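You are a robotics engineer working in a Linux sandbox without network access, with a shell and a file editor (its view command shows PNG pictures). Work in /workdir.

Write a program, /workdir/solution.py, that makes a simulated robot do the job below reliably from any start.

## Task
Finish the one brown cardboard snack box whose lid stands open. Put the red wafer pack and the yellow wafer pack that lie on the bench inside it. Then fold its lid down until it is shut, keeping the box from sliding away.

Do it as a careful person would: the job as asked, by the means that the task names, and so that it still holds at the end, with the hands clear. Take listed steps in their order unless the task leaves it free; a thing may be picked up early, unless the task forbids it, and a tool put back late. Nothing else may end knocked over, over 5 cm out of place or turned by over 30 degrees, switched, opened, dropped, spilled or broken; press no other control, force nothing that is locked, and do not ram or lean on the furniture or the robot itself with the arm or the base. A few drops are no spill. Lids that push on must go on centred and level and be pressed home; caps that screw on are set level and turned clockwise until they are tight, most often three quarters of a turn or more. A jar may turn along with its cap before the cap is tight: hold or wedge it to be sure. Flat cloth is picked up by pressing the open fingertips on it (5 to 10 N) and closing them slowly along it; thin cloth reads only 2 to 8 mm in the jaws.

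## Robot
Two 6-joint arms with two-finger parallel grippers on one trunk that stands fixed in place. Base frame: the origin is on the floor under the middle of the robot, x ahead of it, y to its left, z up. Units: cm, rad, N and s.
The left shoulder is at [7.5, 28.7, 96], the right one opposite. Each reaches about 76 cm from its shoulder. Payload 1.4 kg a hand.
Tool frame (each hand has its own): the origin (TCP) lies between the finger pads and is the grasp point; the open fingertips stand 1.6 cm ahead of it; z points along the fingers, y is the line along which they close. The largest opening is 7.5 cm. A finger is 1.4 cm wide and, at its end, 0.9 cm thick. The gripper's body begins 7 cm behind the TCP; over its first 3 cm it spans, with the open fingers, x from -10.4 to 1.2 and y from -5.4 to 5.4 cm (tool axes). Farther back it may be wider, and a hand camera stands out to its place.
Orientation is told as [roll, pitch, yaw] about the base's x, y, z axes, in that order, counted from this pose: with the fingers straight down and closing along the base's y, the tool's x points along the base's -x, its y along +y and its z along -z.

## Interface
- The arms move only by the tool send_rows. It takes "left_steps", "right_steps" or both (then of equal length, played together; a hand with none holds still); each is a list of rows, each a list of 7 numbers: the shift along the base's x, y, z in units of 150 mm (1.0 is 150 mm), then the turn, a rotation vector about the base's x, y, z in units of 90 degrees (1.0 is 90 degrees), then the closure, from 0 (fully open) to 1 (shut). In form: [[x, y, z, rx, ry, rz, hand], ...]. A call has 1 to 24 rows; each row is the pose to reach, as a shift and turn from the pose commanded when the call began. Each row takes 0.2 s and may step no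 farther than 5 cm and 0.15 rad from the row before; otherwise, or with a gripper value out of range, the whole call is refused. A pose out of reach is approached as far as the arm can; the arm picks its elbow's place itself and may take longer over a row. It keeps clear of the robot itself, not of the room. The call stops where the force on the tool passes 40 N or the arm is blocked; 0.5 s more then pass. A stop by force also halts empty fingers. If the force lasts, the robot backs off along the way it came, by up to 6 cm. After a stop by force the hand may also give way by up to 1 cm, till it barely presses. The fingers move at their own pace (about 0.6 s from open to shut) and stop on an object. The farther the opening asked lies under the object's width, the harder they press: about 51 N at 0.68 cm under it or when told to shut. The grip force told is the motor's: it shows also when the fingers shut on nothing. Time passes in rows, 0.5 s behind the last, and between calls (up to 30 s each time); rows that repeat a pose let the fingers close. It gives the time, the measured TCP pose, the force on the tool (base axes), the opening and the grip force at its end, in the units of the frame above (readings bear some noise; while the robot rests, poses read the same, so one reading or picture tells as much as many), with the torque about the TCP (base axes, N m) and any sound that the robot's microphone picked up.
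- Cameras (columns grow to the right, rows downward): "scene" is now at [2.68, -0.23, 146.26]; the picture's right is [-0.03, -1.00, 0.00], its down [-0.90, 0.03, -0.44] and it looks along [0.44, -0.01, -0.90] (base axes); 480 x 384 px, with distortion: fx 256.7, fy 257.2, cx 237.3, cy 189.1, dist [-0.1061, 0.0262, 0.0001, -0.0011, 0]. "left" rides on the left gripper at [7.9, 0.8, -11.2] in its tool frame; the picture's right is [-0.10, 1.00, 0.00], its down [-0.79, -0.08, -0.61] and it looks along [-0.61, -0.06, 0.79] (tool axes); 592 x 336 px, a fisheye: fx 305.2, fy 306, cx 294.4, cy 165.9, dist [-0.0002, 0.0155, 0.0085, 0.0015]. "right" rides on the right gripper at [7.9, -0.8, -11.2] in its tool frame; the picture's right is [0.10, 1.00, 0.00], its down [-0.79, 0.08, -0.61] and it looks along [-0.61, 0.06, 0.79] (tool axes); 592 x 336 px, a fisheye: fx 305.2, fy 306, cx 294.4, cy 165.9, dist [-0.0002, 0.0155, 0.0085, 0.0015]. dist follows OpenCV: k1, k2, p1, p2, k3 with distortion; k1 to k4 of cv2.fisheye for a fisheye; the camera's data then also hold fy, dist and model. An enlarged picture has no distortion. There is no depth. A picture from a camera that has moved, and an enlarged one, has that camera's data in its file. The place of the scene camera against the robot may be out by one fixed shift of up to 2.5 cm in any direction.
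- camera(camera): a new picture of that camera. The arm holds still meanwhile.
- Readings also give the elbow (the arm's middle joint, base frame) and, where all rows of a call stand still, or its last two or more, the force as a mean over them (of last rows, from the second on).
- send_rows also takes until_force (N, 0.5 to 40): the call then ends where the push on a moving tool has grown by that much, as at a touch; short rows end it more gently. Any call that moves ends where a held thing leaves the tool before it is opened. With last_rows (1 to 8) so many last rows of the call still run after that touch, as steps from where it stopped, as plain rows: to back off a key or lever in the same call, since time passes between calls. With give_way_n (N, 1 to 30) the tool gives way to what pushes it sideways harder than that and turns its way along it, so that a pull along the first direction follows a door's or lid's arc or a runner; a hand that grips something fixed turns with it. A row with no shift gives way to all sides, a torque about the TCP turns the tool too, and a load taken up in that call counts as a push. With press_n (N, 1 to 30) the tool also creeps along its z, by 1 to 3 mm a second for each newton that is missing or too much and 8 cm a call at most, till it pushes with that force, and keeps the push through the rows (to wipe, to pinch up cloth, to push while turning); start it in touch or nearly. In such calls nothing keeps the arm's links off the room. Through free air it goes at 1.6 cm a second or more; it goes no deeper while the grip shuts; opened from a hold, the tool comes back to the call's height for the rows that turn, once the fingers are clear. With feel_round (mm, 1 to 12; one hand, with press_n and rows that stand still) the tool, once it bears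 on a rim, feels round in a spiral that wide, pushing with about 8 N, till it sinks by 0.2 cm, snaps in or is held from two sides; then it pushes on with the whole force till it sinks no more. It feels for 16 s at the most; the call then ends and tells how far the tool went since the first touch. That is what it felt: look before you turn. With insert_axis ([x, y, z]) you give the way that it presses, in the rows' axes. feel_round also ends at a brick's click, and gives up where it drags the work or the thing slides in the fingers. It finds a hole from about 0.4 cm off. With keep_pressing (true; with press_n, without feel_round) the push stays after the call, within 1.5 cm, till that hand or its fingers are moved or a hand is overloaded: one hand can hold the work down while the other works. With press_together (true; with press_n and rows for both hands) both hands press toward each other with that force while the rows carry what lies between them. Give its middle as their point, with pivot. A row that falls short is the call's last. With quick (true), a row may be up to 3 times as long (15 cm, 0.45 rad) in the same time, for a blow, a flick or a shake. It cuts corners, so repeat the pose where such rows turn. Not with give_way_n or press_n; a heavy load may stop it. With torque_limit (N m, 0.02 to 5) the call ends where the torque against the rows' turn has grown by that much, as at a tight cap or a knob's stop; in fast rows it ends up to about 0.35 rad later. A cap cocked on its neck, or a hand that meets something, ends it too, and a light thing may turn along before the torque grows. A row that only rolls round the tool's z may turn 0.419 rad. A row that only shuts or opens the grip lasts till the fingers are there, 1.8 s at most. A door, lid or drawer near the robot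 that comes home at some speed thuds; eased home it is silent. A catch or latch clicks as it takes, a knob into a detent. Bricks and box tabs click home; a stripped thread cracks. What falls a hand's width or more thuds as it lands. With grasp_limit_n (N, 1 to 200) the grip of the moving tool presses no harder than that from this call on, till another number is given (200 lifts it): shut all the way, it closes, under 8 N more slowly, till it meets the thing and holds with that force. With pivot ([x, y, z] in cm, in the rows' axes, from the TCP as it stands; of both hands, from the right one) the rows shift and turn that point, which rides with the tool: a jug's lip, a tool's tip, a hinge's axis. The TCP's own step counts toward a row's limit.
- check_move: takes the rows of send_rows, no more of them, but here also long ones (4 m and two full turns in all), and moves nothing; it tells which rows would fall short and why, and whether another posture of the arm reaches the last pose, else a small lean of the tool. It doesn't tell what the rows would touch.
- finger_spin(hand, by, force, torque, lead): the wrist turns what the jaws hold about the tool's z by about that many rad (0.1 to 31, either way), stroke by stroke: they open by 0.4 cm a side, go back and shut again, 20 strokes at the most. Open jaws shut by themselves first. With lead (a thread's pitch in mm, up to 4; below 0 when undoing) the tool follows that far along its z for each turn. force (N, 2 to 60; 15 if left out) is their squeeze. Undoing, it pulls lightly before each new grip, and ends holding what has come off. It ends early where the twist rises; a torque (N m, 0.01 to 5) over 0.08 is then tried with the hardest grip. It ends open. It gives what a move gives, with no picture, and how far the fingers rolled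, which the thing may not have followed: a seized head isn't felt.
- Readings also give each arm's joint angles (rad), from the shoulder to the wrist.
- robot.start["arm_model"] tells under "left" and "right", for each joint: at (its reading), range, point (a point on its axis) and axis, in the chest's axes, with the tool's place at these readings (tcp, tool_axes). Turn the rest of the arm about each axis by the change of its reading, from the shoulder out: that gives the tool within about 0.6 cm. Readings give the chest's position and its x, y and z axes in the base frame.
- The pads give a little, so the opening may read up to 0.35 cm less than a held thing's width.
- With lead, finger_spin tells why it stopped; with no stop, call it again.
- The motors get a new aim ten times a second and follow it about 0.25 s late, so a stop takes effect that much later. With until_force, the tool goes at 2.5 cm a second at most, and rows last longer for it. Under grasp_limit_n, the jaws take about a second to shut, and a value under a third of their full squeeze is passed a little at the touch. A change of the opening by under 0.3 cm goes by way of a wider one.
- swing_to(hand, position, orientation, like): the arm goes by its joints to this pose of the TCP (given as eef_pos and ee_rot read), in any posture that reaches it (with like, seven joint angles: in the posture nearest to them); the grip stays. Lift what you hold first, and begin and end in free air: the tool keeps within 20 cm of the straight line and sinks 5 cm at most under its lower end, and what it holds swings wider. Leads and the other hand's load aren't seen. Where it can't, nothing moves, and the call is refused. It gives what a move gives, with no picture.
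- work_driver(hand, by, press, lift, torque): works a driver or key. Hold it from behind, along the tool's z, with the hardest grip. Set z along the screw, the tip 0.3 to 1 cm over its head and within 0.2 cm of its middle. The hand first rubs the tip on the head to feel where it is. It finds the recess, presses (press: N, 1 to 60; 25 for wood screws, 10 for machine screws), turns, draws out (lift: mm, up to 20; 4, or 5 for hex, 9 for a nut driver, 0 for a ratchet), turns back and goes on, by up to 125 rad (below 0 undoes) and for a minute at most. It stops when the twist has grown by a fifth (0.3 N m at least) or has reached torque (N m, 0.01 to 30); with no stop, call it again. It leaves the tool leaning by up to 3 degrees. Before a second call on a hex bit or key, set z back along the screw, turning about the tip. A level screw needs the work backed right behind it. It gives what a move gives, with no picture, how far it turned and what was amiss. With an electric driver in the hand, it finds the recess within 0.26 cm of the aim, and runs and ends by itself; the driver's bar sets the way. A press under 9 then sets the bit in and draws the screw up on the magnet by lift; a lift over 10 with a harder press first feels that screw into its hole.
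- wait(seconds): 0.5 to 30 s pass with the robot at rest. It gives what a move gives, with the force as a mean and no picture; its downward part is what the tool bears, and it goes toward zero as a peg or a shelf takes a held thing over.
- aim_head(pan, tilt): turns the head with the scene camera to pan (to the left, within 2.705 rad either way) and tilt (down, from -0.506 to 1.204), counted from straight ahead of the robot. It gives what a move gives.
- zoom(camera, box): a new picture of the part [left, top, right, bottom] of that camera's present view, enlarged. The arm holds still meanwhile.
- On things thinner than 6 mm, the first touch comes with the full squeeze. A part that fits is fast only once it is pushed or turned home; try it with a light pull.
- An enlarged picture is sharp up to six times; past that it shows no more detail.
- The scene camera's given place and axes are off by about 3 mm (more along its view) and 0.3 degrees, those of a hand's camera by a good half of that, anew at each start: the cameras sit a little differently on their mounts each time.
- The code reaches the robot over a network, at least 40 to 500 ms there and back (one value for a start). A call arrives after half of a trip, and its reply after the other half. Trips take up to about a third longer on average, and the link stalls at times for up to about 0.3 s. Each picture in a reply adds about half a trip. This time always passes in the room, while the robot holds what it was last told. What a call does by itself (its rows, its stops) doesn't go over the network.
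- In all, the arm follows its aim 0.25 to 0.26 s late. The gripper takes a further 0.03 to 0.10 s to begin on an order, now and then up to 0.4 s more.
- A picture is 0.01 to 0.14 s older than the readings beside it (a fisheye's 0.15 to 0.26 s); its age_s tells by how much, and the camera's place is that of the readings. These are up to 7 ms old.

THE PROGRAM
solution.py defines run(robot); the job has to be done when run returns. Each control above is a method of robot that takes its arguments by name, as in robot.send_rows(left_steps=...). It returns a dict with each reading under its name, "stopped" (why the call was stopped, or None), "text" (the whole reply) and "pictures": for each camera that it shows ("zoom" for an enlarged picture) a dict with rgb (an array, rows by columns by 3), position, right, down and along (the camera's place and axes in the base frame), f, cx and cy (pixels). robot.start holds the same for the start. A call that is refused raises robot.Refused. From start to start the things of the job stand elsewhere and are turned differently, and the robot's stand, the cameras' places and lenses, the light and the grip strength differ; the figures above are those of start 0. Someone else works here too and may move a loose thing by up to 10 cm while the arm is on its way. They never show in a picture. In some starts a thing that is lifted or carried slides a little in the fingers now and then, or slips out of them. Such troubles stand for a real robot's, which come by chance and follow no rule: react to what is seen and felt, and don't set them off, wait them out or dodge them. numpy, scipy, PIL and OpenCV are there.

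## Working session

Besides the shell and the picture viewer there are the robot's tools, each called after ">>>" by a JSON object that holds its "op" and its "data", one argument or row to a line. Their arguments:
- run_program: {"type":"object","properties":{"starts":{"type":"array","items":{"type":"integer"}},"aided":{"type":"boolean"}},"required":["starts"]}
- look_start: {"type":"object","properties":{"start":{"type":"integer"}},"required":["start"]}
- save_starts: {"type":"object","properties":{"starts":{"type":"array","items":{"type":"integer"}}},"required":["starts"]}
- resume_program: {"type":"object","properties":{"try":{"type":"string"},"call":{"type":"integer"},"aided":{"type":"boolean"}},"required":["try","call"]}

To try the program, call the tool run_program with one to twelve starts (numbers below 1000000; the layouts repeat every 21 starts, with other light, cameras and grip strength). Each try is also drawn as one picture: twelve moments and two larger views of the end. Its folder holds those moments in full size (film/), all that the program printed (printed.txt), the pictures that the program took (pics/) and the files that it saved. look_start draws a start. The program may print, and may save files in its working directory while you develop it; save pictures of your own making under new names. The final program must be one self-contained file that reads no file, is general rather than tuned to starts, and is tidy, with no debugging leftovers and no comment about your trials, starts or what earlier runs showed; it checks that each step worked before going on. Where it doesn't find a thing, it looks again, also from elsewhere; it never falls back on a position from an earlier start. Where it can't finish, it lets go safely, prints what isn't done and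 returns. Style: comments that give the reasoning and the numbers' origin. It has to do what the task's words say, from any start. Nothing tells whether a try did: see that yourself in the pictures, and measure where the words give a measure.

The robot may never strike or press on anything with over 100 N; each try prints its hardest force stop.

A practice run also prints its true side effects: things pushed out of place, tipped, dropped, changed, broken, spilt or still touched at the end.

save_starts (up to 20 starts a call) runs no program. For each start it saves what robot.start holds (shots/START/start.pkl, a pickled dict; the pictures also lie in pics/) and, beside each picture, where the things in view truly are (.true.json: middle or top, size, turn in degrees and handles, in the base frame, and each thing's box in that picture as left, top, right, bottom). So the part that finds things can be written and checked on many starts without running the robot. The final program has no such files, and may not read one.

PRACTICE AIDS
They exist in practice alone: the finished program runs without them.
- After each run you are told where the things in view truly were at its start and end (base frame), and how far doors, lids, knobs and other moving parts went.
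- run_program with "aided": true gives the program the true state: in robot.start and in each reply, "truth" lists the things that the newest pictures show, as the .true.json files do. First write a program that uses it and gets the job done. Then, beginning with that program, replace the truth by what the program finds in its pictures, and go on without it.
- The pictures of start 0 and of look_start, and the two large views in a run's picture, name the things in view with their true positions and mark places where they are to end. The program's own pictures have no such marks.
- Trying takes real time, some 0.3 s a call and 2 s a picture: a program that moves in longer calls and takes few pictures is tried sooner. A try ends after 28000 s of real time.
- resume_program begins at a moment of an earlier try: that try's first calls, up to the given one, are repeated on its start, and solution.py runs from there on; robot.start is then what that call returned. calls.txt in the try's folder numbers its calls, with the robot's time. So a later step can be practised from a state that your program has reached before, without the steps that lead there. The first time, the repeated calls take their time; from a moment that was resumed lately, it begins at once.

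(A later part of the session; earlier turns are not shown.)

>>> {"op": "run_program", "data": {
  "starts": [264,265,266,267,268,269,270,271,272,276,283,284]
}}

```text
start 264: the program ran to its end; ended at 292 s after 113 calls; force stops 0; side effects: none; picture: runs/048_start264/film.png
truly, at the start (base frame, cm): wafer pack middle [54.8, -40.3, 72.0], turned 143.0 degrees; snack box top [64.0, -1.4, 71.1], turned -175.0 degrees; wafer pack middle [48.1, 22.9, 72.0], turned -126.0 degrees; lid middle [64.8, -9.8, 83.8], turned to 117.4 degrees (shut 0.0, open 115.0); snack box middle [64.0, -1.4, 74.2], turned -175.0 degrees
truly, at the end (base frame, cm): wafer pack middle [65.0, 1.0, 72.1], turned -175.0 degrees; snack box top [64.3, -0.9, 71.1], turned -175.0 degrees; wafer pack middle [63.9, -3.8, 72.1], turned 175.0 degrees; lid middle [64.3, 0.2, 77.0], turned to 0.8 degrees (shut 0.0, open 115.0)
truly, parts that move: lid turns from 0 (shut) to 115 (open) degrees: 117.4 at the start, -0 to 117.7 on the way, 0.8 at the end; left front corner flap turns from 0 (shut) to 90 (open) degrees: 3.6 at the start, 3.6 to 3.6 on the way, 3.6 at the end; front wall turns from 0 (shut) to 90 (open) degrees: 0 at the start, 0 to 0 on the way, 0 at the end; left side wall turns from 0 (shut) to 90 (open) degrees: 2.2 at the start, 2.2 to 2.2 on the way, 2.2 at the end; left side wall front tab turns from 0 (shut) to 60 (open) degrees: -0 at the start, -0 to -0 on the way, -0 at the end; left front corner flap turns from 0 (shut) to 90 (open) degrees: 3.6 at the start, 3.6 to 3.6 on the way, 3.6 at the end; left front corner flap turns from 0 (shut) to 90 (open) degrees: 1.1 at the start, 1.1 to 1.1 on the way, 1.1 at the end; left side wall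 rear tab turns from 0 (shut) to 60 (open) degrees: -0 at the start, -0 to -0 on the way, -0 at the end
Both packs are in the box and its lid is shut.

start 265: the program ran to its end; ended at 280 s after 109 calls; force stops 0; side effects: none; picture: runs/048_start265/film.png
truly, at the start (base frame, cm): wafer pack middle [55.6, -33.8, 72.0], turned -44.0 degrees; snack box top [52.0, -6.1, 71.1], turned -123.0 degrees; wafer pack middle [41.0, 27.4, 72.0], turned 107.0 degrees; lid middle [59.1, -10.7, 83.8], turned to 117.4 degrees (shut 0.0, open 115.0); snack box middle [52.0, -6.1, 74.2], turned -123.0 degrees
truly, at the end (base frame, cm): wafer pack middle [52.3, -4.1, 72.1], turned -33.0 degrees; wafer pack middle [50.1, -8.2, 72.1], turned 147.0 degrees; lid middle [50.7, -5.4, 77.0], turned to 0.8 degrees (shut 0.0, open 115.0)
truly, parts that move: lid turns from 0 (shut) to 115 (open) degrees: 117.4 at the start, -0 to 118.3 on the way, 0.8 at the end; left front corner flap turns from 0 (shut) to 90 (open) degrees: 3.6 at the start, 3.6 to 3.6 on the way, 3.6 at the end; front wall turns from 0 (shut) to 90 (open) degrees: 0 at the start, 0 to 0 on the way, 0 at the end; right front corner flap turns from 0 (shut) to 90 (open) degrees: 0 at the start, 0 to 0 on the way, 0 at the end; front wall turns from 0 (shut) to 90 (open) degrees: 0 at the start, 0 to 0 on the way, 0 at the end; front wall turns from 0 (shut) to 90 (open) degrees: 0 at the start, 0 to 0 on the way, 0 at the end; left side wall front tab turns from 0 (shut) to 60 (open) degrees: -0 at the start, -0 to -0 on the way, -0 at the end; right front corner flap turns from 0 (shut) to 90 (open) degrees: 0 at the start, 0 to 0 on the way, 0 at the end
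Both packs are in the box and its lid is shut.

start 266: the program ran to its end; ended at 260 s after 115 calls; force stops 0; side effects: none; picture: runs/048_start266/film.png
truly, at the start (base frame, cm): wafer pack middle [45.8, -20.4, 72.0], turned 129.0 degrees; snack box top [52.6, -0.6, 71.1], turned -64.0 degrees; wafer pack middle [62.4, 16.0, 72.0], turned 84.0 degrees; lid middle [60.1, 3.1, 83.8], turned to 117.4 degrees (shut 0.0, open 115.0); snack box middle [52.6, -0.6, 74.2], turned -64.0 degrees
truly, at the end (base frame, cm): wafer pack middle [54.0, -3.4, 72.1], turned -154.0 degrees; snack box top [53.1, -1.2, 71.1], turned -64.0 degrees; wafer pack middle [52.0, 0.9, 72.1], turned -155.0 degrees; lid middle [52.1, -1.6, 77.0], turned to 0.8 degrees (shut 0.0, open 115.0)
truly, parts that move: lid turns from 0 (shut) to 115 (open) degrees: 117.4 at the start, -0 to 118.9 on the way, 0.8 at the end; left front corner flap turns from 0 (shut) to 90 (open) degrees: 3.6 at the start, 1.1 to 178.2 on the way, 1.1 at the end; left front corner flap tab turns from 0 (shut) to 60 (open) degrees: -0 at the start, -0 to -0 on the way, -0 at the end; left front corner flap turns from 0 (shut) to 90 (open) degrees: 3.6 at the start, 3.6 to 3.6 on the way, 3.6 at the end; left front corner flap turns from 0 (shut) to 90 (open) degrees: 1.1 at the start, 1.1 to 1.1 on the way, 1.1 at the end; left side wall front tab turns from 0 (shut) to 60 (open) degrees: -0 at the start, -0 to -0 on the way, -0 at the end; front wall turns from 0 (shut) to 90 (open) degrees: 0 at the start, 0 to 0 on the way, 0 at the end; front wall turns from 0 (shut) to 90 (open) degrees: 0 at the start, 0 to 0 on the way, 0 at the end
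Both packs are in the box and its lid is shut.

start 267: the program ran to its end; ended at 389 s after 196 calls; force stops 0; side effects: none; picture: runs/048_start267/film.png
truly, at the start (base frame, cm): wafer pack middle [57.9, -11.3, 72.0], turned 61.0 degrees; snack box top [47.3, 2.7, 71.1], turned -99.0 degrees; wafer pack middle [61.9, 29.1, 72.0], turned 124.0 degrees; lid middle [55.6, 1.4, 83.8], turned to 117.3 degrees (shut 0.0, open 115.0); snack box middle [47.3, 2.7, 74.2], turned -99.0 degrees
truly, at the end (base frame, cm): wafer pack middle [47.0, 0.3, 72.1], turned -8.0 degrees; snack box top [47.2, 2.5, 71.1], turned -99.0 degrees; wafer pack middle [47.0, 5.0, 72.1], turned 171.0 degrees; lid middle [46.1, 2.7, 77.0], turned to 0.8 degrees (shut 0.0, open 115.0)
truly, parts that move: lid turns from 0 (shut) to 115 (open) degrees: 117.3 at the start, -0 to 119.3 on the way, 0.8 at the end; left front corner flap turns from 0 (shut) to 90 (open) degrees: 3.6 at the start, 3.6 to 178.2 on the way, 3.6 at the end; front wall turns from 0 (shut) to 90 (open) degrees: 0 at the start, 0 to 0 on the way, 0 at the end; right front corner flap turns from 0 (shut) to 90 (open) degrees: 0 at the start, 0 to 0 on the way, 0 at the end; left side wall turns from 0 (shut) to 90 (open) degrees: 2.5 at the start, 2.2 to 2.5 on the way, 2.2 at the end; right side wall turns from 0 (shut) to 90 (open) degrees: 0 at the start, 0 to 0 on the way, 0 at the end; left front corner flap tab turns from 0 (shut) to 60 (open) degrees: -0 at the start, -0 to -0 on the way, -0 at the end; left front corner flap turns from 0 (shut) to 90 (open) degrees: 3.6 at the start, 3.6 to 3.6 on the way, 3.6 at the end
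Looking again: the right arm was stopped (stopped in row 8 (right hand): the held thing left the tool; the commanded pose is now the measured one).
Looking again: the left arm was stopped (stopped in row 1 (left hand): the held thing left the tool; the commanded pose is now the measured one).
Looking again: the left arm was stopped (stopped in row 8 (left hand): the held thing left the tool; the commanded pose is now the measured one).
Both packs are in the box and its lid is shut.

start 268: the program ran to its end; ended at 286 s after 115 calls; force stops 0; side effects: none; picture: runs/048_start268/film.png
truly, at the start (base frame, cm): wafer pack middle [52.2, -27.9, 72.0], turned -56.0 degrees; snack box top [50.8, 3.8, 71.1], turned 8.0 degrees; wafer pack middle [66.0, 11.7, 72.0], turned 141.0 degrees; lid middle [49.6, 12.1, 83.8], turned to 117.4 degrees (shut 0.0, open 115.0); snack box middle [50.8, 3.8, 74.2], turned 8.0 degrees
truly, at the end (base frame, cm): wafer pack middle [51.0, 5.1, 72.1], turned 8.0 degrees; snack box top [51.3, 3.0, 71.1], turned 9.0 degrees; wafer pack middle [51.4, 0.4, 72.1], turned -167.0 degrees; lid middle [51.5, 2.0, 77.0], turned to 0.8 degrees (shut 0.0, open 115.0)
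truly, parts that move: lid turns from 0 (shut) to 115 (open) degrees: 117.4 at the start, -0 to 117.6 on the way, 0.8 at the end; left front corner flap turns from 0 (shut) to 90 (open) degrees: 3.6 at the start, 3.6 to 178.2 on the way, 3.6 at the end; front wall turns from 0 (shut) to 90 (open) degrees: 0 at the start, 0 to 0 on the way, 0 at the end; right front corner flap turns from 0 (shut) to 90 (open) degrees: 0 at the start, 0 to 0 on the way, 0 at the end; left side wall turns from 0 (shut) to 90 (open) degrees: 2.5 at the start, 2.2 to 2.5 on the way, 2.2 at the end; front wall turns from 0 (shut) to 90 (open) degrees: 0 at the start, 0 to 0 on the way, 0 at the end; front wall turns from 0 (shut) to 90 (open) degrees: 0 at the start, 0 to 0 on the way, 0 at the end; right side wall turns from 0 (shut) to 90 (open) degrees: 0 at the start, 0 to 0 on the way, 0 at the end
Both packs are in the box and its lid is shut.

start 269: the program ran to its end; ended at 336 s after 137 calls; force stops 0; side effects: none; picture: runs/048_start269/film.png
truly, at the start (base frame, cm): wafer pack middle [56.9, -3.1, 72.0], turned -5.0 degrees; snack box top [61.3, 9.7, 71.1], turned -180.0 degrees; wafer pack middle [60.4, 24.4, 72.0], turned 109.0 degrees; lid middle [61.3, 1.3, 83.8], turned to 117.4 degrees (shut 0.0, open 115.0); snack box middle [61.3, 9.7, 74.2], turned -180.0 degrees
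truly, at the end (base frame, cm): wafer pack middle [62.9, 9.9, 72.1], turned -90.0 degrees; snack box top [61.3, 9.7, 71.1], turned -180.0 degrees; wafer pack middle [61.1, 9.8, 74.1], turned -161.0 degrees; lid middle [61.3, 10.8, 77.0], turned to 0.8 degrees (shut 0.0, open 115.0)
truly, parts that move: lid turns from 0 (shut) to 115 (open) degrees: 117.4 at the start, -0 to 117.7 on the way, 0.8 at the end; left front corner flap turns from 0 (shut) to 90 (open) degrees: 3.6 at the start, 1.1 to 178.2 on the way, 1.1 at the end; left side wall turns from 0 (shut) to 90 (open) degrees: 2.2 at the start, 2.2 to 2.5 on the way, 2.2 at the end; left side wall front tab turns from 0 (shut) to 60 (open) degrees: -0 at the start, -0 to -0 on the way, -0 at the end; left front corner flap turns from 0 (shut) to 90 (open) degrees: 1.1 at the start, 1.1 to 1.1 on the way, 1.1 at the end; left front corner flap turns from 0 (shut) to 90 (open) degrees: 3.6 at the start, 3.6 to 3.6 on the way, 3.6 at the end; left side wall rear tab turns from 0 (shut) to 60 (open) degrees: -0 at the start, -0 to -0 on the way, -0 at the end; left side wall front tab turns from 0 (shut) to 60 (open) degrees: -0 at the start, -0 to -0 on the way, -0 at the end
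Both packs are in the box and its lid is shut.

start 270: the program ran to its end; ended at 278 s after 117 calls; force stops 0; side effects: none; picture: runs/048_start270/film.png
truly, at the start (base frame, cm): wafer pack middle [56.1, -26.9, 72.0], turned 86.0 degrees; snack box top [58.6, 9.3, 71.1], turned -90.0 degrees; wafer pack middle [51.8, 26.1, 72.0], turned 91.0 degrees; lid middle [67.0, 9.3, 83.8], turned to 117.4 degrees (shut 0.0, open 115.0); snack box middle [58.6, 9.3, 74.2], turned -90.0 degrees
truly, at the end (base frame, cm): wafer pack middle [58.3, 11.6, 72.1], turned -178.0 degrees; wafer pack middle [58.3, 6.1, 72.1], turned 179.0 degrees; lid middle [57.6, 9.2, 77.0], turned to 0.8 degrees (shut 0.0, open 115.0)
truly, parts that move: lid turns from 0 (shut) to 115 (open) degrees: 117.4 at the start, -0 to 118 on the way, 0.8 at the end; left side wall turns from 0 (shut) to 90 (open) degrees: 2.2 at the start, 2.2 to 2.5 on the way, 2.2 at the end; left front corner flap turns from 0 (shut) to 90 (open) degrees: 3.6 at the start, 3.6 to 3.6 on the way, 3.6 at the end; left back corner flap turns from 0 (shut) to 90 (open) degrees: 0.1 at the start, 0.1 to 0.1 on the way, 0.1 at the end; left front corner flap turns from 0 (shut) to 90 (open) degrees: 178.2 at the start, 178.2 to 178.2 on the way, 178.2 at the end; left front corner flap turns from 0 (shut) to 90 (open) degrees: 1.1 at the start, 1.1 to 1.1 on the way, 1.1 at the end; left back corner flap tab turns from 0 (shut) to 60 (open) degrees: -0 at the start, -0 to -0 on the way, -0 at the end; left front corner flap tab turns from 0 (shut) to 60 (open) degrees: 0 at the start, 0 to 0 on the way, 0 at the end
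Both packs are in the box and its lid is shut.

start 271: the program ran to its end; ended at 288 s after 117 calls; force stops 0; side effects: none; picture: runs/048_start271/film.png
truly, at the start (base frame, cm): wafer pack middle [66.8, -23.6, 72.0], turned 170.0 degrees; snack box top [52.2, -6.6, 71.1], turned -118.0 degrees; wafer pack middle [62.4, 22.6, 72.0], turned 157.0 degrees; lid middle [59.6, -10.6, 83.8], turned to 117.4 degrees (shut 0.0, open 115.0); snack box middle [52.2, -6.6, 74.2], turned -118.0 degrees
truly, at the end (base frame, cm): wafer pack middle [52.9, -4.7, 72.1], turned 153.0 degrees; snack box top [52.2, -6.5, 71.1], turned -118.0 degrees; wafer pack middle [50.8, -8.8, 72.1], turned 153.0 degrees; lid middle [51.3, -6.0, 77.0], turned to 0.8 degrees (shut 0.0, open 115.0)
truly, parts that move: lid turns from 0 (shut) to 115 (open) degrees: 117.4 at the start, -0 to 118.7 on the way, 0.8 at the end; left front corner flap turns from 0 (shut) to 90 (open) degrees: 3.6 at the start, 3.6 to 178.2 on the way, 3.6 at the end; front wall turns from 0 (shut) to 90 (open) degrees: 0 at the start, 0 to 0 on the way, 0 at the end; left front corner flap tab turns from 0 (shut) to 60 (open) degrees: -0 at the start, -0 to -0 on the way, -0 at the end; left front corner flap turns from 0 (shut) to 90 (open) degrees: 3.6 at the start, 3.6 to 3.6 on the way, 3.6 at the end; left front corner flap turns from 0 (shut) to 90 (open) degrees: 1.1 at the start, 1.1 to 1.1 on the way, 1.1 at the end; front wall turns from 0 (shut) to 90 (open) degrees: 0 at the start, 0 to 0 on the way, 0 at the end; front wall turns from 0 (shut) to 90 (open) degrees: 0 at the start, 0 to 0 on the way, 0 at the end
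Both packs are in the box and its lid is shut.

start 272: the program ran to its end; ended at 249 s after 106 calls; force stops 0; side effects: none; picture: runs/048_start272/film.png
truly, at the start (base frame, cm): wafer pack middle [42.6, -33.8, 72.0], turned -125.0 degrees; snack box top [51.1, -8.4, 71.1], turned -128.0 degrees; wafer pack middle [60.4, 15.5, 72.0], turned -165.0 degrees; lid middle [57.7, -13.6, 83.8], turned to 117.4 degrees (shut 0.0, open 115.0); snack box middle [51.1, -8.4, 74.2], turned -128.0 degrees
truly, at the end (base frame, cm): wafer pack middle [49.8, -9.8, 72.1], turned 142.0 degrees; wafer pack middle [52.6, -6.0, 72.1], turned 143.0 degrees; lid middle [50.2, -7.4, 77.0], turned to 0.8 degrees (shut 0.0, open 115.0)
truly, parts that move: lid turns from 0 (shut) to 115 (open) degrees: 117.4 at the start, -0 to 119 on the way, 0.8 at the end; left front corner flap turns from 0 (shut) to 90 (open) degrees: 3.6 at the start, 3.6 to 178.2 on the way, 178.2 at the end; front wall turns from 0 (shut) to 90 (open) degrees: 0 at the start, 0 to 0 on the way, 0 at the end; left front corner flap tab turns from 0 (shut) to 60 (open) degrees: -0 at the start, -0 to -0 on the way, -0 at the end; left front corner flap turns from 0 (shut) to 90 (open) degrees: 3.6 at the start, 3.6 to 3.6 on the way, 3.6 at the end; left front corner flap turns from 0 (shut) to 90 (open) degrees: 1.1 at the start, 1.1 to 1.1 on the way, 1.1 at the end; front wall turns from 0 (shut) to 90 (open) degrees: 0 at the start, 0 to 0 on the way, 0 at the end; front wall turns from 0 (shut) to 90 (open) degrees: 0 at the start, 0 to 0 on the way, 0 at the end
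Both packs are in the box and its lid is shut.

start 276: the program ran to its end; ended at 300 s after 121 calls; force stops 0; side effects: none; picture: runs/048_start276/film.png
truly, at the start (base frame, cm): wafer pack middle [62.7, -29.8, 72.0], turned 32.0 degrees; snack box top [58.1, -3.6, 71.1], turned -1.0 degrees; wafer pack middle [49.5, 17.0, 72.0], turned -93.0 degrees; lid middle [58.3, 4.8, 83.8], turned to 117.4 degrees (shut 0.0, open 115.0); snack box middle [58.1, -3.6, 74.2], turned -1.0 degrees
truly, at the end (base frame, cm): wafer pack middle [60.1, -4.1, 72.1], turned 90.0 degrees; snack box top [58.2, -3.7, 71.1], turned -1.0 degrees; wafer pack middle [56.1, -5.5, 73.5], turned -1.0 degrees; lid middle [58.1, -4.8, 77.0], turned to 0.8 degrees (shut 0.0, open 115.0)
truly, parts that move: lid turns from 0 (shut) to 115 (open) degrees: 117.4 at the start, 0 to 117.9 on the way, 0.8 at the end; front wall turns from 0 (shut) to 90 (open) degrees: 0 at the start, 0 to 0 on the way, 0 at the end; right front corner flap turns from 0 (shut) to 90 (open) degrees: 0 at the start, 0 to 0 on the way, 0 at the end; left front corner flap turns from 0 (shut) to 90 (open) degrees: 3.6 at the start, 3.6 to 3.6 on the way, 3.6 at the end; right side wall turns from 0 (shut) to 90 (open) degrees: 0 at the start, 0 to 0 on the way, 0 at the end; left side wall turns from 0 (shut) to 90 (open) degrees: 2.5 at the start, 2.2 to 2.5 on the way, 2.2 at the end; left front corner flap tab turns from 0 (shut) to 60 (open) degrees: -0 at the start, -0 to -0 on the way, -0 at the end; left front corner flap turns from 0 (shut) to 90 (open) degrees: 3.6 at the start, 3.6 to 3.6 on the way, 3.6 at the end
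Both packs are in the box and its lid is shut.

start 283: the program ran to its end; ended at 285 s after 120 calls; force stops 0; side effects: none; picture: runs/048_start283/film.png
truly, at the start (base frame, cm): wafer pack middle [54.6, -7.5, 72.0], turned 22.0 degrees; snack box top [55.5, 7.6, 71.1], turned 158.0 degrees; wafer pack middle [63.7, 28.1, 72.0], turned -3.0 degrees; lid middle [52.4, -0.2, 83.8], turned to 117.4 degrees (shut 0.0, open 115.0); snack box middle [55.5, 7.6, 74.2], turned 158.0 degrees
truly, at the end (base frame, cm): wafer pack middle [54.3, 6.4, 72.1], turned -25.0 degrees; snack box top [56.0, 8.2, 71.1], turned 158.0 degrees; wafer pack middle [57.6, 9.7, 72.1], turned -23.0 degrees; lid middle [56.4, 9.2, 77.0], turned to 0.8 degrees (shut 0.0, open 115.0)
truly, parts that move: lid turns from 0 (shut) to 115 (open) degrees: 117.4 at the start, -0 to 118.2 on the way, 0.8 at the end; left side wall front tab turns from 0 (shut) to 60 (open) degrees: -0 at the start, -0 to -0 on the way, -0 at the end; left front corner flap turns from 0 (shut) to 90 (open) degrees: 3.6 at the start, 3.6 to 178.2 on the way, 3.6 at the end; front wall turns from 0 (shut) to 90 (open) degrees: 0 at the start, 0 to 0 on the way, 0 at the end; right front corner flap turns from 0 (shut) to 90 (open) degrees: 0 at the start, 0 to 0 on the way, 0 at the end; left front corner flap tab turns from 0 (shut) to 60 (open) degrees: -0 at the start, -0 to -0 on the way, -0 at the end; left front corner flap turns from 0 (shut) to 90 (open) degrees: 3.6 at the start, 3.6 to 3.6 on the way, 3.6 at the end; left front corner flap turns from 0 (shut) to 90 (open) degrees: 1.1 at the start, 1.1 to 1.1 on the way, 1.1 at the end
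Both packs are in the box and its lid is shut.

start 284: the program ran to its end; ended at 314 s after 119 calls; force stops 0; side effects: none; picture: runs/048_start284/film.png
truly, at the start (base frame, cm): wafer pack middle [43.3, -15.9, 72.0], turned -61.0 degrees; snack box top [59.9, 0.6, 71.1], turned -8.0 degrees; wafer pack middle [45.7, 15.7, 72.0], turned 140.0 degrees; lid middle [61.1, 8.9, 83.8], turned to 117.4 degrees (shut 0.0, open 115.0); snack box middle [59.9, 0.6, 74.2], turned -8.0 degrees
truly, at the end (base frame, cm): wafer pack middle [62.4, 0.2, 72.1], turned 85.0 degrees; snack box top [60.0, 0.4, 71.1], turned -8.0 degrees; wafer pack middle [57.9, -0.9, 73.4], turned 175.0 degrees; lid middle [59.9, -0.7, 77.0], turned to 0.8 degrees (shut 0.0, open 115.0)
truly, parts that move: lid turns from 0 (shut) to 115 (open) degrees: 117.4 at the start, -0 to 118.1 on the way, 0.8 at the end; left front corner flap turns from 0 (shut) to 90 (open) degrees: 3.6 at the start, 3.6 to 3.6 on the way, 3.6 at the end; left front corner flap turns from 0 (shut) to 90 (open) degrees: 1.1 at the start, 1.1 to 1.1 on the way, 1.1 at the end; left side wall turns from 0 (shut) to 90 (open) degrees: 2.2 at the start, 2.2 to 2.2 on the way, 2.2 at the end; front wall turns from 0 (shut) to 90 (open) degrees: 0 at the start, 0 to 0 on the way, 0 at the end; left front corner flap turns from 0 (shut) to 90 (open) degrees: 178.2 at the start, 178.2 to 178.2 on the way, 178.2 at the end; left side wall turns from 0 (shut) to 90 (open) degrees: 2.5 at the start, 2.5 to 2.5 on the way, 2.5 at the end; left back corner flap turns from 0 (shut) to 90 (open) degrees: 0.1 at the start, 0.1 to 0.1 on the way, 0.1 at the end
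Both packs are in the box and its lid is shut.
```

>>> {"op": "run_program", "data": {
  "starts": [273,274,275,277,278,279,280,281,282]
}}

```text
start 273: the program ran to its end; ended at 277 s after 103 calls; force stops 0; side effects: none; picture: runs/049_start273/film.png
truly, at the start (base frame, cm): wafer pack middle [56.5, -34.4, 72.0], turned 17.0 degrees; snack box top [47.5, -5.5, 71.1], turned 147.0 degrees; wafer pack middle [45.5, 26.8, 72.0], turned -109.0 degrees; lid middle [42.9, -12.5, 83.8], turned to 117.4 degrees (shut 0.0, open 115.0); snack box middle [47.5, -5.5, 74.2], turned 147.0 degrees
truly, at the end (base frame, cm): wafer pack middle [46.5, -7.1, 72.1], turned -33.0 degrees; snack box top [47.8, -5.2, 71.1], turned 147.0 degrees; wafer pack middle [48.8, -3.1, 72.1], turned 147.0 degrees; lid middle [48.4, -4.3, 77.0], turned to 0.8 degrees (shut 0.0, open 115.0)
truly, parts that move: lid turns from 0 (shut) to 115 (open) degrees: 117.4 at the start, -0 to 118.9 on the way, 0.8 at the end; right front corner flap turns from 0 (shut) to 90 (open) degrees: 0 at the start, 0 to 0 on the way, 0 at the end; front wall turns from 0 (shut) to 90 (open) degrees: 0 at the start, 0 to 0 on the way, 0 at the end; left front corner flap turns from 0 (shut) to 90 (open) degrees: 3.6 at the start, 3.6 to 3.6 on the way, 3.6 at the end; right side wall turns from 0 (shut) to 90 (open) degrees: 0 at the start, 0 to 0 on the way, 0 at the end; left side wall turns from 0 (shut) to 90 (open) degrees: 2.5 at the start, 2.2 to 2.5 on the way, 2.2 at the end; right front corner flap tab turns from 0 (shut) to 60 (open) degrees: 0.1 at the start, 0.1 to 0.1 on the way, 0.1 at the end; right front corner flap turns from 0 (shut) to 90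 (open) degrees: 0 at the start, 0 to 0 on the way, 0 at the end
Both packs are in the box and its lid is shut.

start 274: the program ran to its end; ended at 338 s after 122 calls; force stops 0; side effects: none; picture: runs/049_start274/film.png
truly, at the start (base frame, cm): wafer pack middle [48.3, -8.0, 72.0], turned 55.0 degrees; snack box top [56.4, 6.5, 71.1], turned -168.0 degrees; wafer pack middle [57.7, 20.9, 72.0], turned -57.0 degrees; lid middle [58.1, -1.7, 83.8], turned to 117.4 degrees (shut 0.0, open 115.0); snack box middle [56.4, 6.5, 74.2], turned -168.0 degrees
truly, at the end (base frame, cm): wafer pack middle [56.5, 9.3, 72.1], turned 11.0 degrees; snack box top [56.6, 7.0, 71.1], turned -168.0 degrees; wafer pack middle [56.9, 4.7, 72.1], turned 11.0 degrees; lid middle [56.4, 8.0, 77.0], turned to 0.8 degrees (shut 0.0, open 115.0)
truly, parts that move: lid turns from 0 (shut) to 115 (open) degrees: 117.4 at the start, -0 to 118.4 on the way, 0.8 at the end; left front corner flap turns from 0 (shut) to 90 (open) degrees: 3.6 at the start, 3.6 to 3.6 on the way, 3.6 at the end; left front corner flap turns from 0 (shut) to 90 (open) degrees: 1.1 at the start, 1.1 to 1.1 on the way, 1.1 at the end; front wall turns from 0 (shut) to 90 (open) degrees: 0 at the start, 0 to 0 on the way, 0 at the end; right front corner flap turns from 0 (shut) to 90 (open) degrees: 0 at the start, 0 to 0 on the way, 0 at the end; left front corner flap tab turns from 0 (shut) to 60 (open) degrees: -0 at the start, -0 to -0 on the way, -0 at the end; front wall turns from 0 (shut) to 90 (open) degrees: 0 at the start, 0 to 0 on the way, 0 at the end; front wall turns from 0 (shut) to 90 (open) degrees: 0 at the start, 0 to 0 on the way, 0 at the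 end
Both packs are in the box and its lid is shut.

start 275: the program ran to its end; ended at 298 s after 114 calls; force stops 0; side effects: none; picture: runs/049_start275/film.png
truly, at the start (base frame, cm): wafer pack middle [43.5, -27.8, 72.0], turned -46.0 degrees; snack box top [43.9, -7.9, 71.1], turned -118.0 degrees; wafer pack middle [56.1, 13.7, 72.0], turned 107.0 degrees; lid middle [51.3, -11.8, 83.8], turned to 117.3 degrees (shut 0.0, open 115.0); snack box middle [43.9, -7.9, 74.2], turned -118.0 degrees
truly, at the end (base frame, cm): wafer pack middle [42.7, -9.6, 72.1], turned -25.0 degrees; wafer pack middle [45.1, -4.5, 72.1], turned 152.0 degrees; lid middle [43.0, -6.9, 77.0], turned to 0.8 degrees (shut 0.0, open 115.0)
truly, parts that move: lid turns from 0 (shut) to 115 (open) degrees: 117.3 at the start, -0 to 119.1 on the way, 0.8 at the end; front wall turns from 0 (shut) to 90 (open) degrees: 0 at the start, 0 to 0 on the way, 0 at the end; front wall turns from 0 (shut) to 90 (open) degrees: 0 at the start, 0 to 0 on the way, 0 at the end; right front corner flap turns from 0 (shut) to 90 (open) degrees: 0 at the start, 0 to 0 on the way, 0 at the end; right front corner flap turns from 0 (shut) to 90 (open) degrees: 0 at the start, 0 to 0 on the way, 0 at the end; left front corner flap turns from 0 (shut) to 90 (open) degrees: 3.6 at the start, 3.6 to 3.6 on the way, 3.6 at the end; left front corner flap turns from 0 (shut) to 90 (open) degrees: 1.1 at the start, 1.1 to 1.1 on the way, 1.1 at the end; right front corner flap turns from 0 (shut) to 90 (open) degrees: 0 at the start, 0 to 0 on the way, 0 at the end
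Both packs are in the box and its lid is shut.

start 277: the program ran to its end; ended at 271 s after 119 calls; force stops 0; side effects: none; picture: runs/049_start277/film.png
truly, at the start (base frame, cm): wafer pack middle [50.0, -22.2, 72.0], turned -156.0 degrees; snack box top [50.9, -7.0, 71.1], turned -111.0 degrees; wafer pack middle [61.0, 8.4, 72.0], turned 50.0 degrees; lid middle [58.8, -10.0, 83.8], turned to 117.4 degrees (shut 0.0, open 115.0); snack box middle [50.9, -7.0, 74.2], turned -111.0 degrees
truly, at the end (base frame, cm): wafer pack middle [51.8, -4.9, 72.1], turned 160.0 degrees; wafer pack middle [50.3, -9.5, 72.1], turned -19.0 degrees; lid middle [50.1, -6.4, 77.0], turned to 0.8 degrees (shut 0.0, open 115.0)
truly, parts that move: lid turns from 0 (shut) to 115 (open) degrees: 117.4 at the start, -0 to 119.1 on the way, 0.8 at the end; left front corner flap turns from 0 (shut) to 90 (open) degrees: 3.6 at the start, 3.6 to 3.6 on the way, 3.6 at the end; left front corner flap tab turns from 0 (shut) to 60 (open) degrees: -0 at the start, -0 to -0 on the way, -0 at the end; left front corner flap turns from 0 (shut) to 90 (open) degrees: 3.6 at the start, 3.6 to 3.6 on the way, 3.6 at the end; left front corner flap turns from 0 (shut) to 90 (open) degrees: 1.1 at the start, 1.1 to 1.1 on the way, 1.1 at the end; front wall turns from 0 (shut) to 90 (open) degrees: 0 at the start, 0 to 0 on the way, 0 at the end; front wall turns from 0 (shut) to 90 (open) degrees: 0 at the start, 0 to 0 on the way, 0 at the end; right front corner flap turns from 0 (shut) to 90 (open) degrees: 0 at the start, 0 to 0 on the way, 0 at the end
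Both packs are in the box and its lid is shut.

start 278: the program ran to its end; ended at 267 s after 108 calls; force stops 0; side effects: none; picture: runs/049_start278/film.png
truly, at the start (base frame, cm): wafer pack middle [64.3, -27.4, 72.0], turned 76.0 degrees; snack box top [50.0, 3.8, 71.1], turned -156.0 degrees; wafer pack middle [65.4, 20.1, 72.0], turned 165.0 degrees; lid middle [53.4, -3.9, 83.8], turned to 117.3 degrees (shut 0.0, open 115.0); snack box middle [50.0, 3.8, 74.2], turned -156.0 degrees
truly, at the end (base frame, cm): wafer pack middle [48.9, 6.8, 72.1], turned 23.0 degrees; snack box top [50.0, 4.6, 71.1], turned -156.0 degrees; wafer pack middle [50.7, 2.5, 72.1], turned -156.0 degrees; lid middle [49.6, 5.6, 77.0], turned to 0.8 degrees (shut 0.0, open 115.0)
truly, parts that move: lid turns from 0 (shut) to 115 (open) degrees: 117.3 at the start, -0 to 117.9 on the way, 0.8 at the end; right front corner flap turns from 0 (shut) to 90 (open) degrees: 0 at the start, 0 to 0 on the way, 0 at the end; front wall turns from 0 (shut) to 90 (open) degrees: 0 at the start, 0 to 0 on the way, 0 at the end; left front corner flap turns from 0 (shut) to 90 (open) degrees: 3.6 at the start, 3.6 to 178.2 on the way, 3.6 at the end; right side wall turns from 0 (shut) to 90 (open) degrees: 0 at the start, 0 to 0 on the way, 0 at the end; left side wall turns from 0 (shut) to 90 (open) degrees: 2.5 at the start, 2.2 to 2.5 on the way, 2.2 at the end; front wall turns from 0 (shut) to 90 (open) degrees: 0 at the start, 0 to 0 on the way, 0 at the end; front wall turns from 0 (shut) to 90 (open) degrees: 0 at the start, 0 to 0 on the way, 0 at the end
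Both packs are in the box and its lid is shut.

start 279: the program ran to its end; ended at 453 s after 140 calls; force stops 0; side effects: none; picture: runs/049_start279/film.png
truly, at the start (base frame, cm): wafer pack middle [57.5, -30.7, 72.0], turned -26.0 degrees; snack box top [53.1, -7.1, 71.1], turned 27.0 degrees; wafer pack middle [59.5, 21.7, 72.0], turned -66.0 degrees; lid middle [49.3, 0.4, 83.8], turned to 117.4 degrees (shut 0.0, open 115.0); snack box middle [53.1, -7.1, 74.2], turned 27.0 degrees
truly, at the end (base frame, cm): wafer pack middle [56.1, -6.2, 72.1], turned 118.0 degrees; wafer pack middle [52.4, -10.0, 73.3], turned 28.0 degrees; lid middle [53.8, -8.5, 77.0], turned to 0.8 degrees (shut 0.0, open 115.0)
truly, parts that move: lid turns from 0 (shut) to 115 (open) degrees: 117.4 at the start, -0 to 118.2 on the way, 0.8 at the end; left front corner flap turns from 0 (shut) to 90 (open) degrees: 3.6 at the start, 3.6 to 3.6 on the way, 3.6 at the end; left front corner flap turns from 0 (shut) to 90 (open) degrees: 1.1 at the start, 1.1 to 1.1 on the way, 1.1 at the end; front wall turns from 0 (shut) to 90 (open) degrees: 0 at the start, 0 to 0 on the way, 0 at the end; right front corner flap turns from 0 (shut) to 90 (open) degrees: 0 at the start, 0 to 0 on the way, 0 at the end; left side wall turns from 0 (shut) to 90 (open) degrees: 2.5 at the start, 2.2 to 2.5 on the way, 2.5 at the end; front wall turns from 0 (shut) to 90 (open) degrees: 0 at the start, 0 to 0 on the way, 0 at the end; front wall turns from 0 (shut) to 90 (open) degrees: 0 at the start, 0 to 0 on the way, 0 at the end
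Both packs are in the box and its lid is shut.

start 280: the program ran to its end; ended at 308 s after 105 calls; force stops 0; side effects: none; picture: runs/049_start280/film.png
truly, at the start (base frame, cm): wafer pack middle [48.5, -31.5, 72.0], turned -21.0 degrees; snack box top [43.3, -7.7, 71.1], turned -171.0 degrees; wafer pack middle [48.1, 18.1, 72.0], turned -19.0 degrees; lid middle [44.7, -16.0, 83.8], turned to 117.3 degrees (shut 0.0, open 115.0); snack box middle [43.3, -7.7, 74.2], turned -171.0 degrees
truly, at the end (base frame, cm): wafer pack middle [44.0, -9.5, 72.1], turned 9.0 degrees; snack box top [43.3, -7.2, 71.1], turned -171.0 degrees; wafer pack middle [42.5, -5.4, 72.1], turned 8.0 degrees; lid middle [43.2, -6.1, 77.0], turned to 0.8 degrees (shut 0.0, open 115.0)
truly, parts that move: lid turns from 0 (shut) to 115 (open) degrees: 117.3 at the start, -0 to 118.7 on the way, 0.8 at the end; front wall turns from 0 (shut) to 90 (open) degrees: 0 at the start, 0 to 0 on the way, 0 at the end; right front corner flap turns from 0 (shut) to 90 (open) degrees: 0 at the start, 0 to 0 on the way, 0 at the end; left front corner flap turns from 0 (shut) to 90 (open) degrees: 3.6 at the start, 3.6 to 3.6 on the way, 3.6 at the end; right side wall turns from 0 (shut) to 90 (open) degrees: 0 at the start, 0 to 0 on the way, 0 at the end; left side wall turns from 0 (shut) to 90 (open) degrees: 2.5 at the start, 2.2 to 2.5 on the way, 2.2 at the end; right front corner flap tab turns from 0 (shut) to 60 (open) degrees: 0.1 at the start, 0.1 to 0.1 on the way, 0.1 at the end; front wall turns from 0 (shut) to 90 (open) degrees: 0 at the start, 0 to 0 on the way, 0 at the end
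Both packs are in the box and its lid is shut.

start 281: the program ran to its end; ended at 262 s after 110 calls; force stops 0; side effects: none; picture: runs/049_start281/film.png
truly, at the start (base frame, cm): wafer pack middle [57.4, -29.8, 72.0], turned 57.0 degrees; snack box top [51.1, -1.1, 71.1], turned -15.0 degrees; wafer pack middle [52.1, 26.2, 72.0], turned -69.0 degrees; lid middle [53.3, 7.0, 83.8], turned to 117.4 degrees (shut 0.0, open 115.0); snack box middle [51.1, -1.1, 74.2], turned -15.0 degrees
truly, at the end (base frame, cm): wafer pack middle [48.2, -1.2, 72.1], turned 73.0 degrees; snack box top [50.8, -1.6, 71.1], turned -16.0 degrees; wafer pack middle [53.6, -2.6, 72.1], turned 75.0 degrees; lid middle [50.5, -2.7, 77.0], turned to 0.8 degrees (shut 0.0, open 115.0)
truly, parts that move: lid turns from 0 (shut) to 115 (open) degrees: 117.4 at the start, -0 to 119.4 on the way, 0.8 at the end; left front corner flap turns from 0 (shut) to 90 (open) degrees: 3.6 at the start, 3.6 to 3.6 on the way, 3.6 at the end; left front corner flap tab turns from 0 (shut) to 60 (open) degrees: -0 at the start, -0 to -0 on the way, -0 at the end; left front corner flap turns from 0 (shut) to 90 (open) degrees: 3.6 at the start, 3.6 to 3.6 on the way, 3.6 at the end; left front corner flap turns from 0 (shut) to 90 (open) degrees: 1.1 at the start, 1.1 to 1.1 on the way, 1.1 at the end; right front corner flap turns from 0 (shut) to 90 (open) degrees: 0 at the start, 0 to 0 on the way, 0 at the end; front wall turns from 0 (shut) to 90 (open) degrees: 0 at the start, 0 to 0 on the way, 0 at the end; front wall turns from 0 (shut) to 90 (open) degrees: 0 at the start, 0 to 0 on the way, 0 at the end
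Both packs are in the box and its lid is shut.

start 282: the program ran to its end; ended at 329 s after 147 calls; force stops 0; side effects: none; picture: runs/049_start282/film.png
truly, at the start (base frame, cm): wafer pack middle [67.2, -39.1, 72.0], turned -50.0 degrees; snack box top [61.3, 7.6, 71.1], turned -143.0 degrees; wafer pack middle [63.9, 25.6, 72.0], turned 61.0 degrees; lid middle [66.4, 0.9, 83.8], turned to 117.4 degrees (shut 0.0, open 115.0); snack box middle [61.3, 7.6, 74.2], turned -143.0 degrees
truly, at the end (base frame, cm): wafer pack middle [63.8, 9.4, 72.1], turned -53.0 degrees; snack box top [61.7, 7.8, 71.1], turned -142.0 degrees; wafer pack middle [59.1, 6.0, 72.1], turned -53.0 degrees; lid middle [61.0, 8.7, 77.0], turned to 0.8 degrees (shut 0.0, open 115.0)
truly, parts that move: lid turns from 0 (shut) to 115 (open) degrees: 117.4 at the start, -0 to 119.8 on the way, 0.8 at the end; left side wall turns from 0 (shut) to 90 (open) degrees: 2.2 at the start, 2.2 to 2.5 on the way, 2.2 at the end; left front corner flap turns from 0 (shut) to 90 (open) degrees: 3.6 at the start, 3.6 to 3.6 on the way, 3.6 at the end; left side wall front tab turns from 0 (shut) to 60 (open) degrees: -0 at the start, -0 to -0 on the way, -0 at the end; left side wall rear tab turns from 0 (shut) to 60 (open) degrees: -0 at the start, -0 to -0 on the way, -0 at the end; left front corner flap tab turns from 0 (shut) to 60 (open) degrees: -0 at the start, -0 to -0 on the way, -0 at the end; left front corner flap turns from 0 (shut) to 90 (open) degrees: 1.1 at the start, 1.1 to 1.1 on the way, 1.1 at the end; left front corner flap turns from 0 (shut) to 90 (open) degrees: 3.6 at the start, 3.6 to 3.6 on the way, 3.6 at the end
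Looking again: the left arm was stopped (stopped in row 9 (left hand): the held thing left the tool; the commanded pose is now the measured one).
Both packs are in the box and its lid is shut.
```

View /workdir/runs/048_start267/film.png

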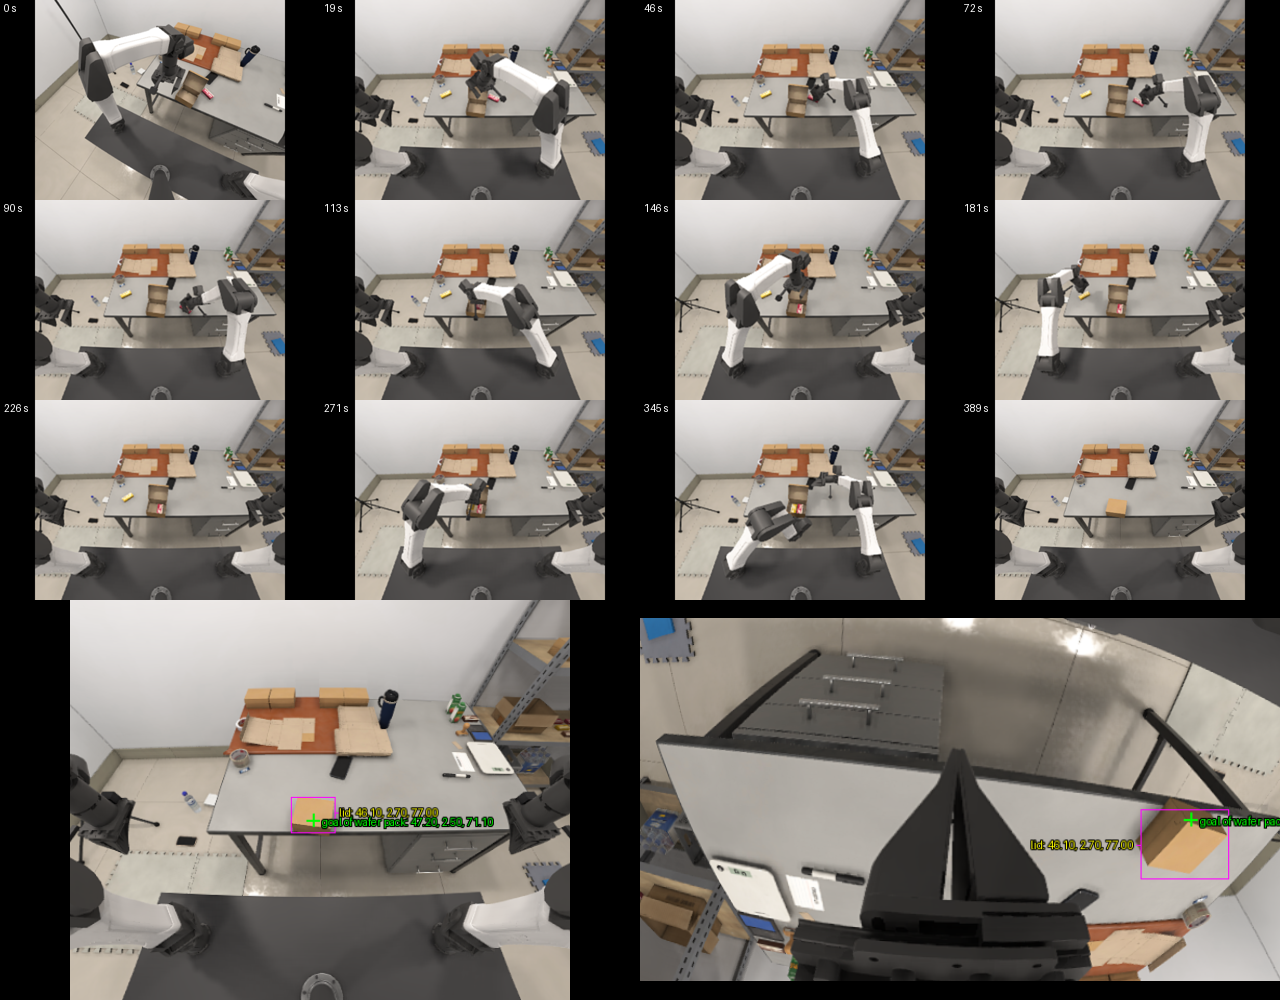

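```bash
cd /workdir; md5sum solution.py runs/048_start264/solution.py runs/049_start282/solution.py; cat runs/04[89]_start*/printed.txt | cut -c1-60 | sed -E 's/\(.*//' | sort | uniq -c
```

```text
0f5f465ed35d92a66e67b2754fdbf53f  solution.py
0f5f465ed35d92a66e67b2754fdbf53f  runs/048_start264/solution.py
0f5f465ed35d92a66e67b2754fdbf53f  runs/049_start282/solution.py
     21 Both packs are in the box and its lid is shut.
      3 Looking again: the left arm was stopped 
      1 Looking again: the right arm was stopped 
```

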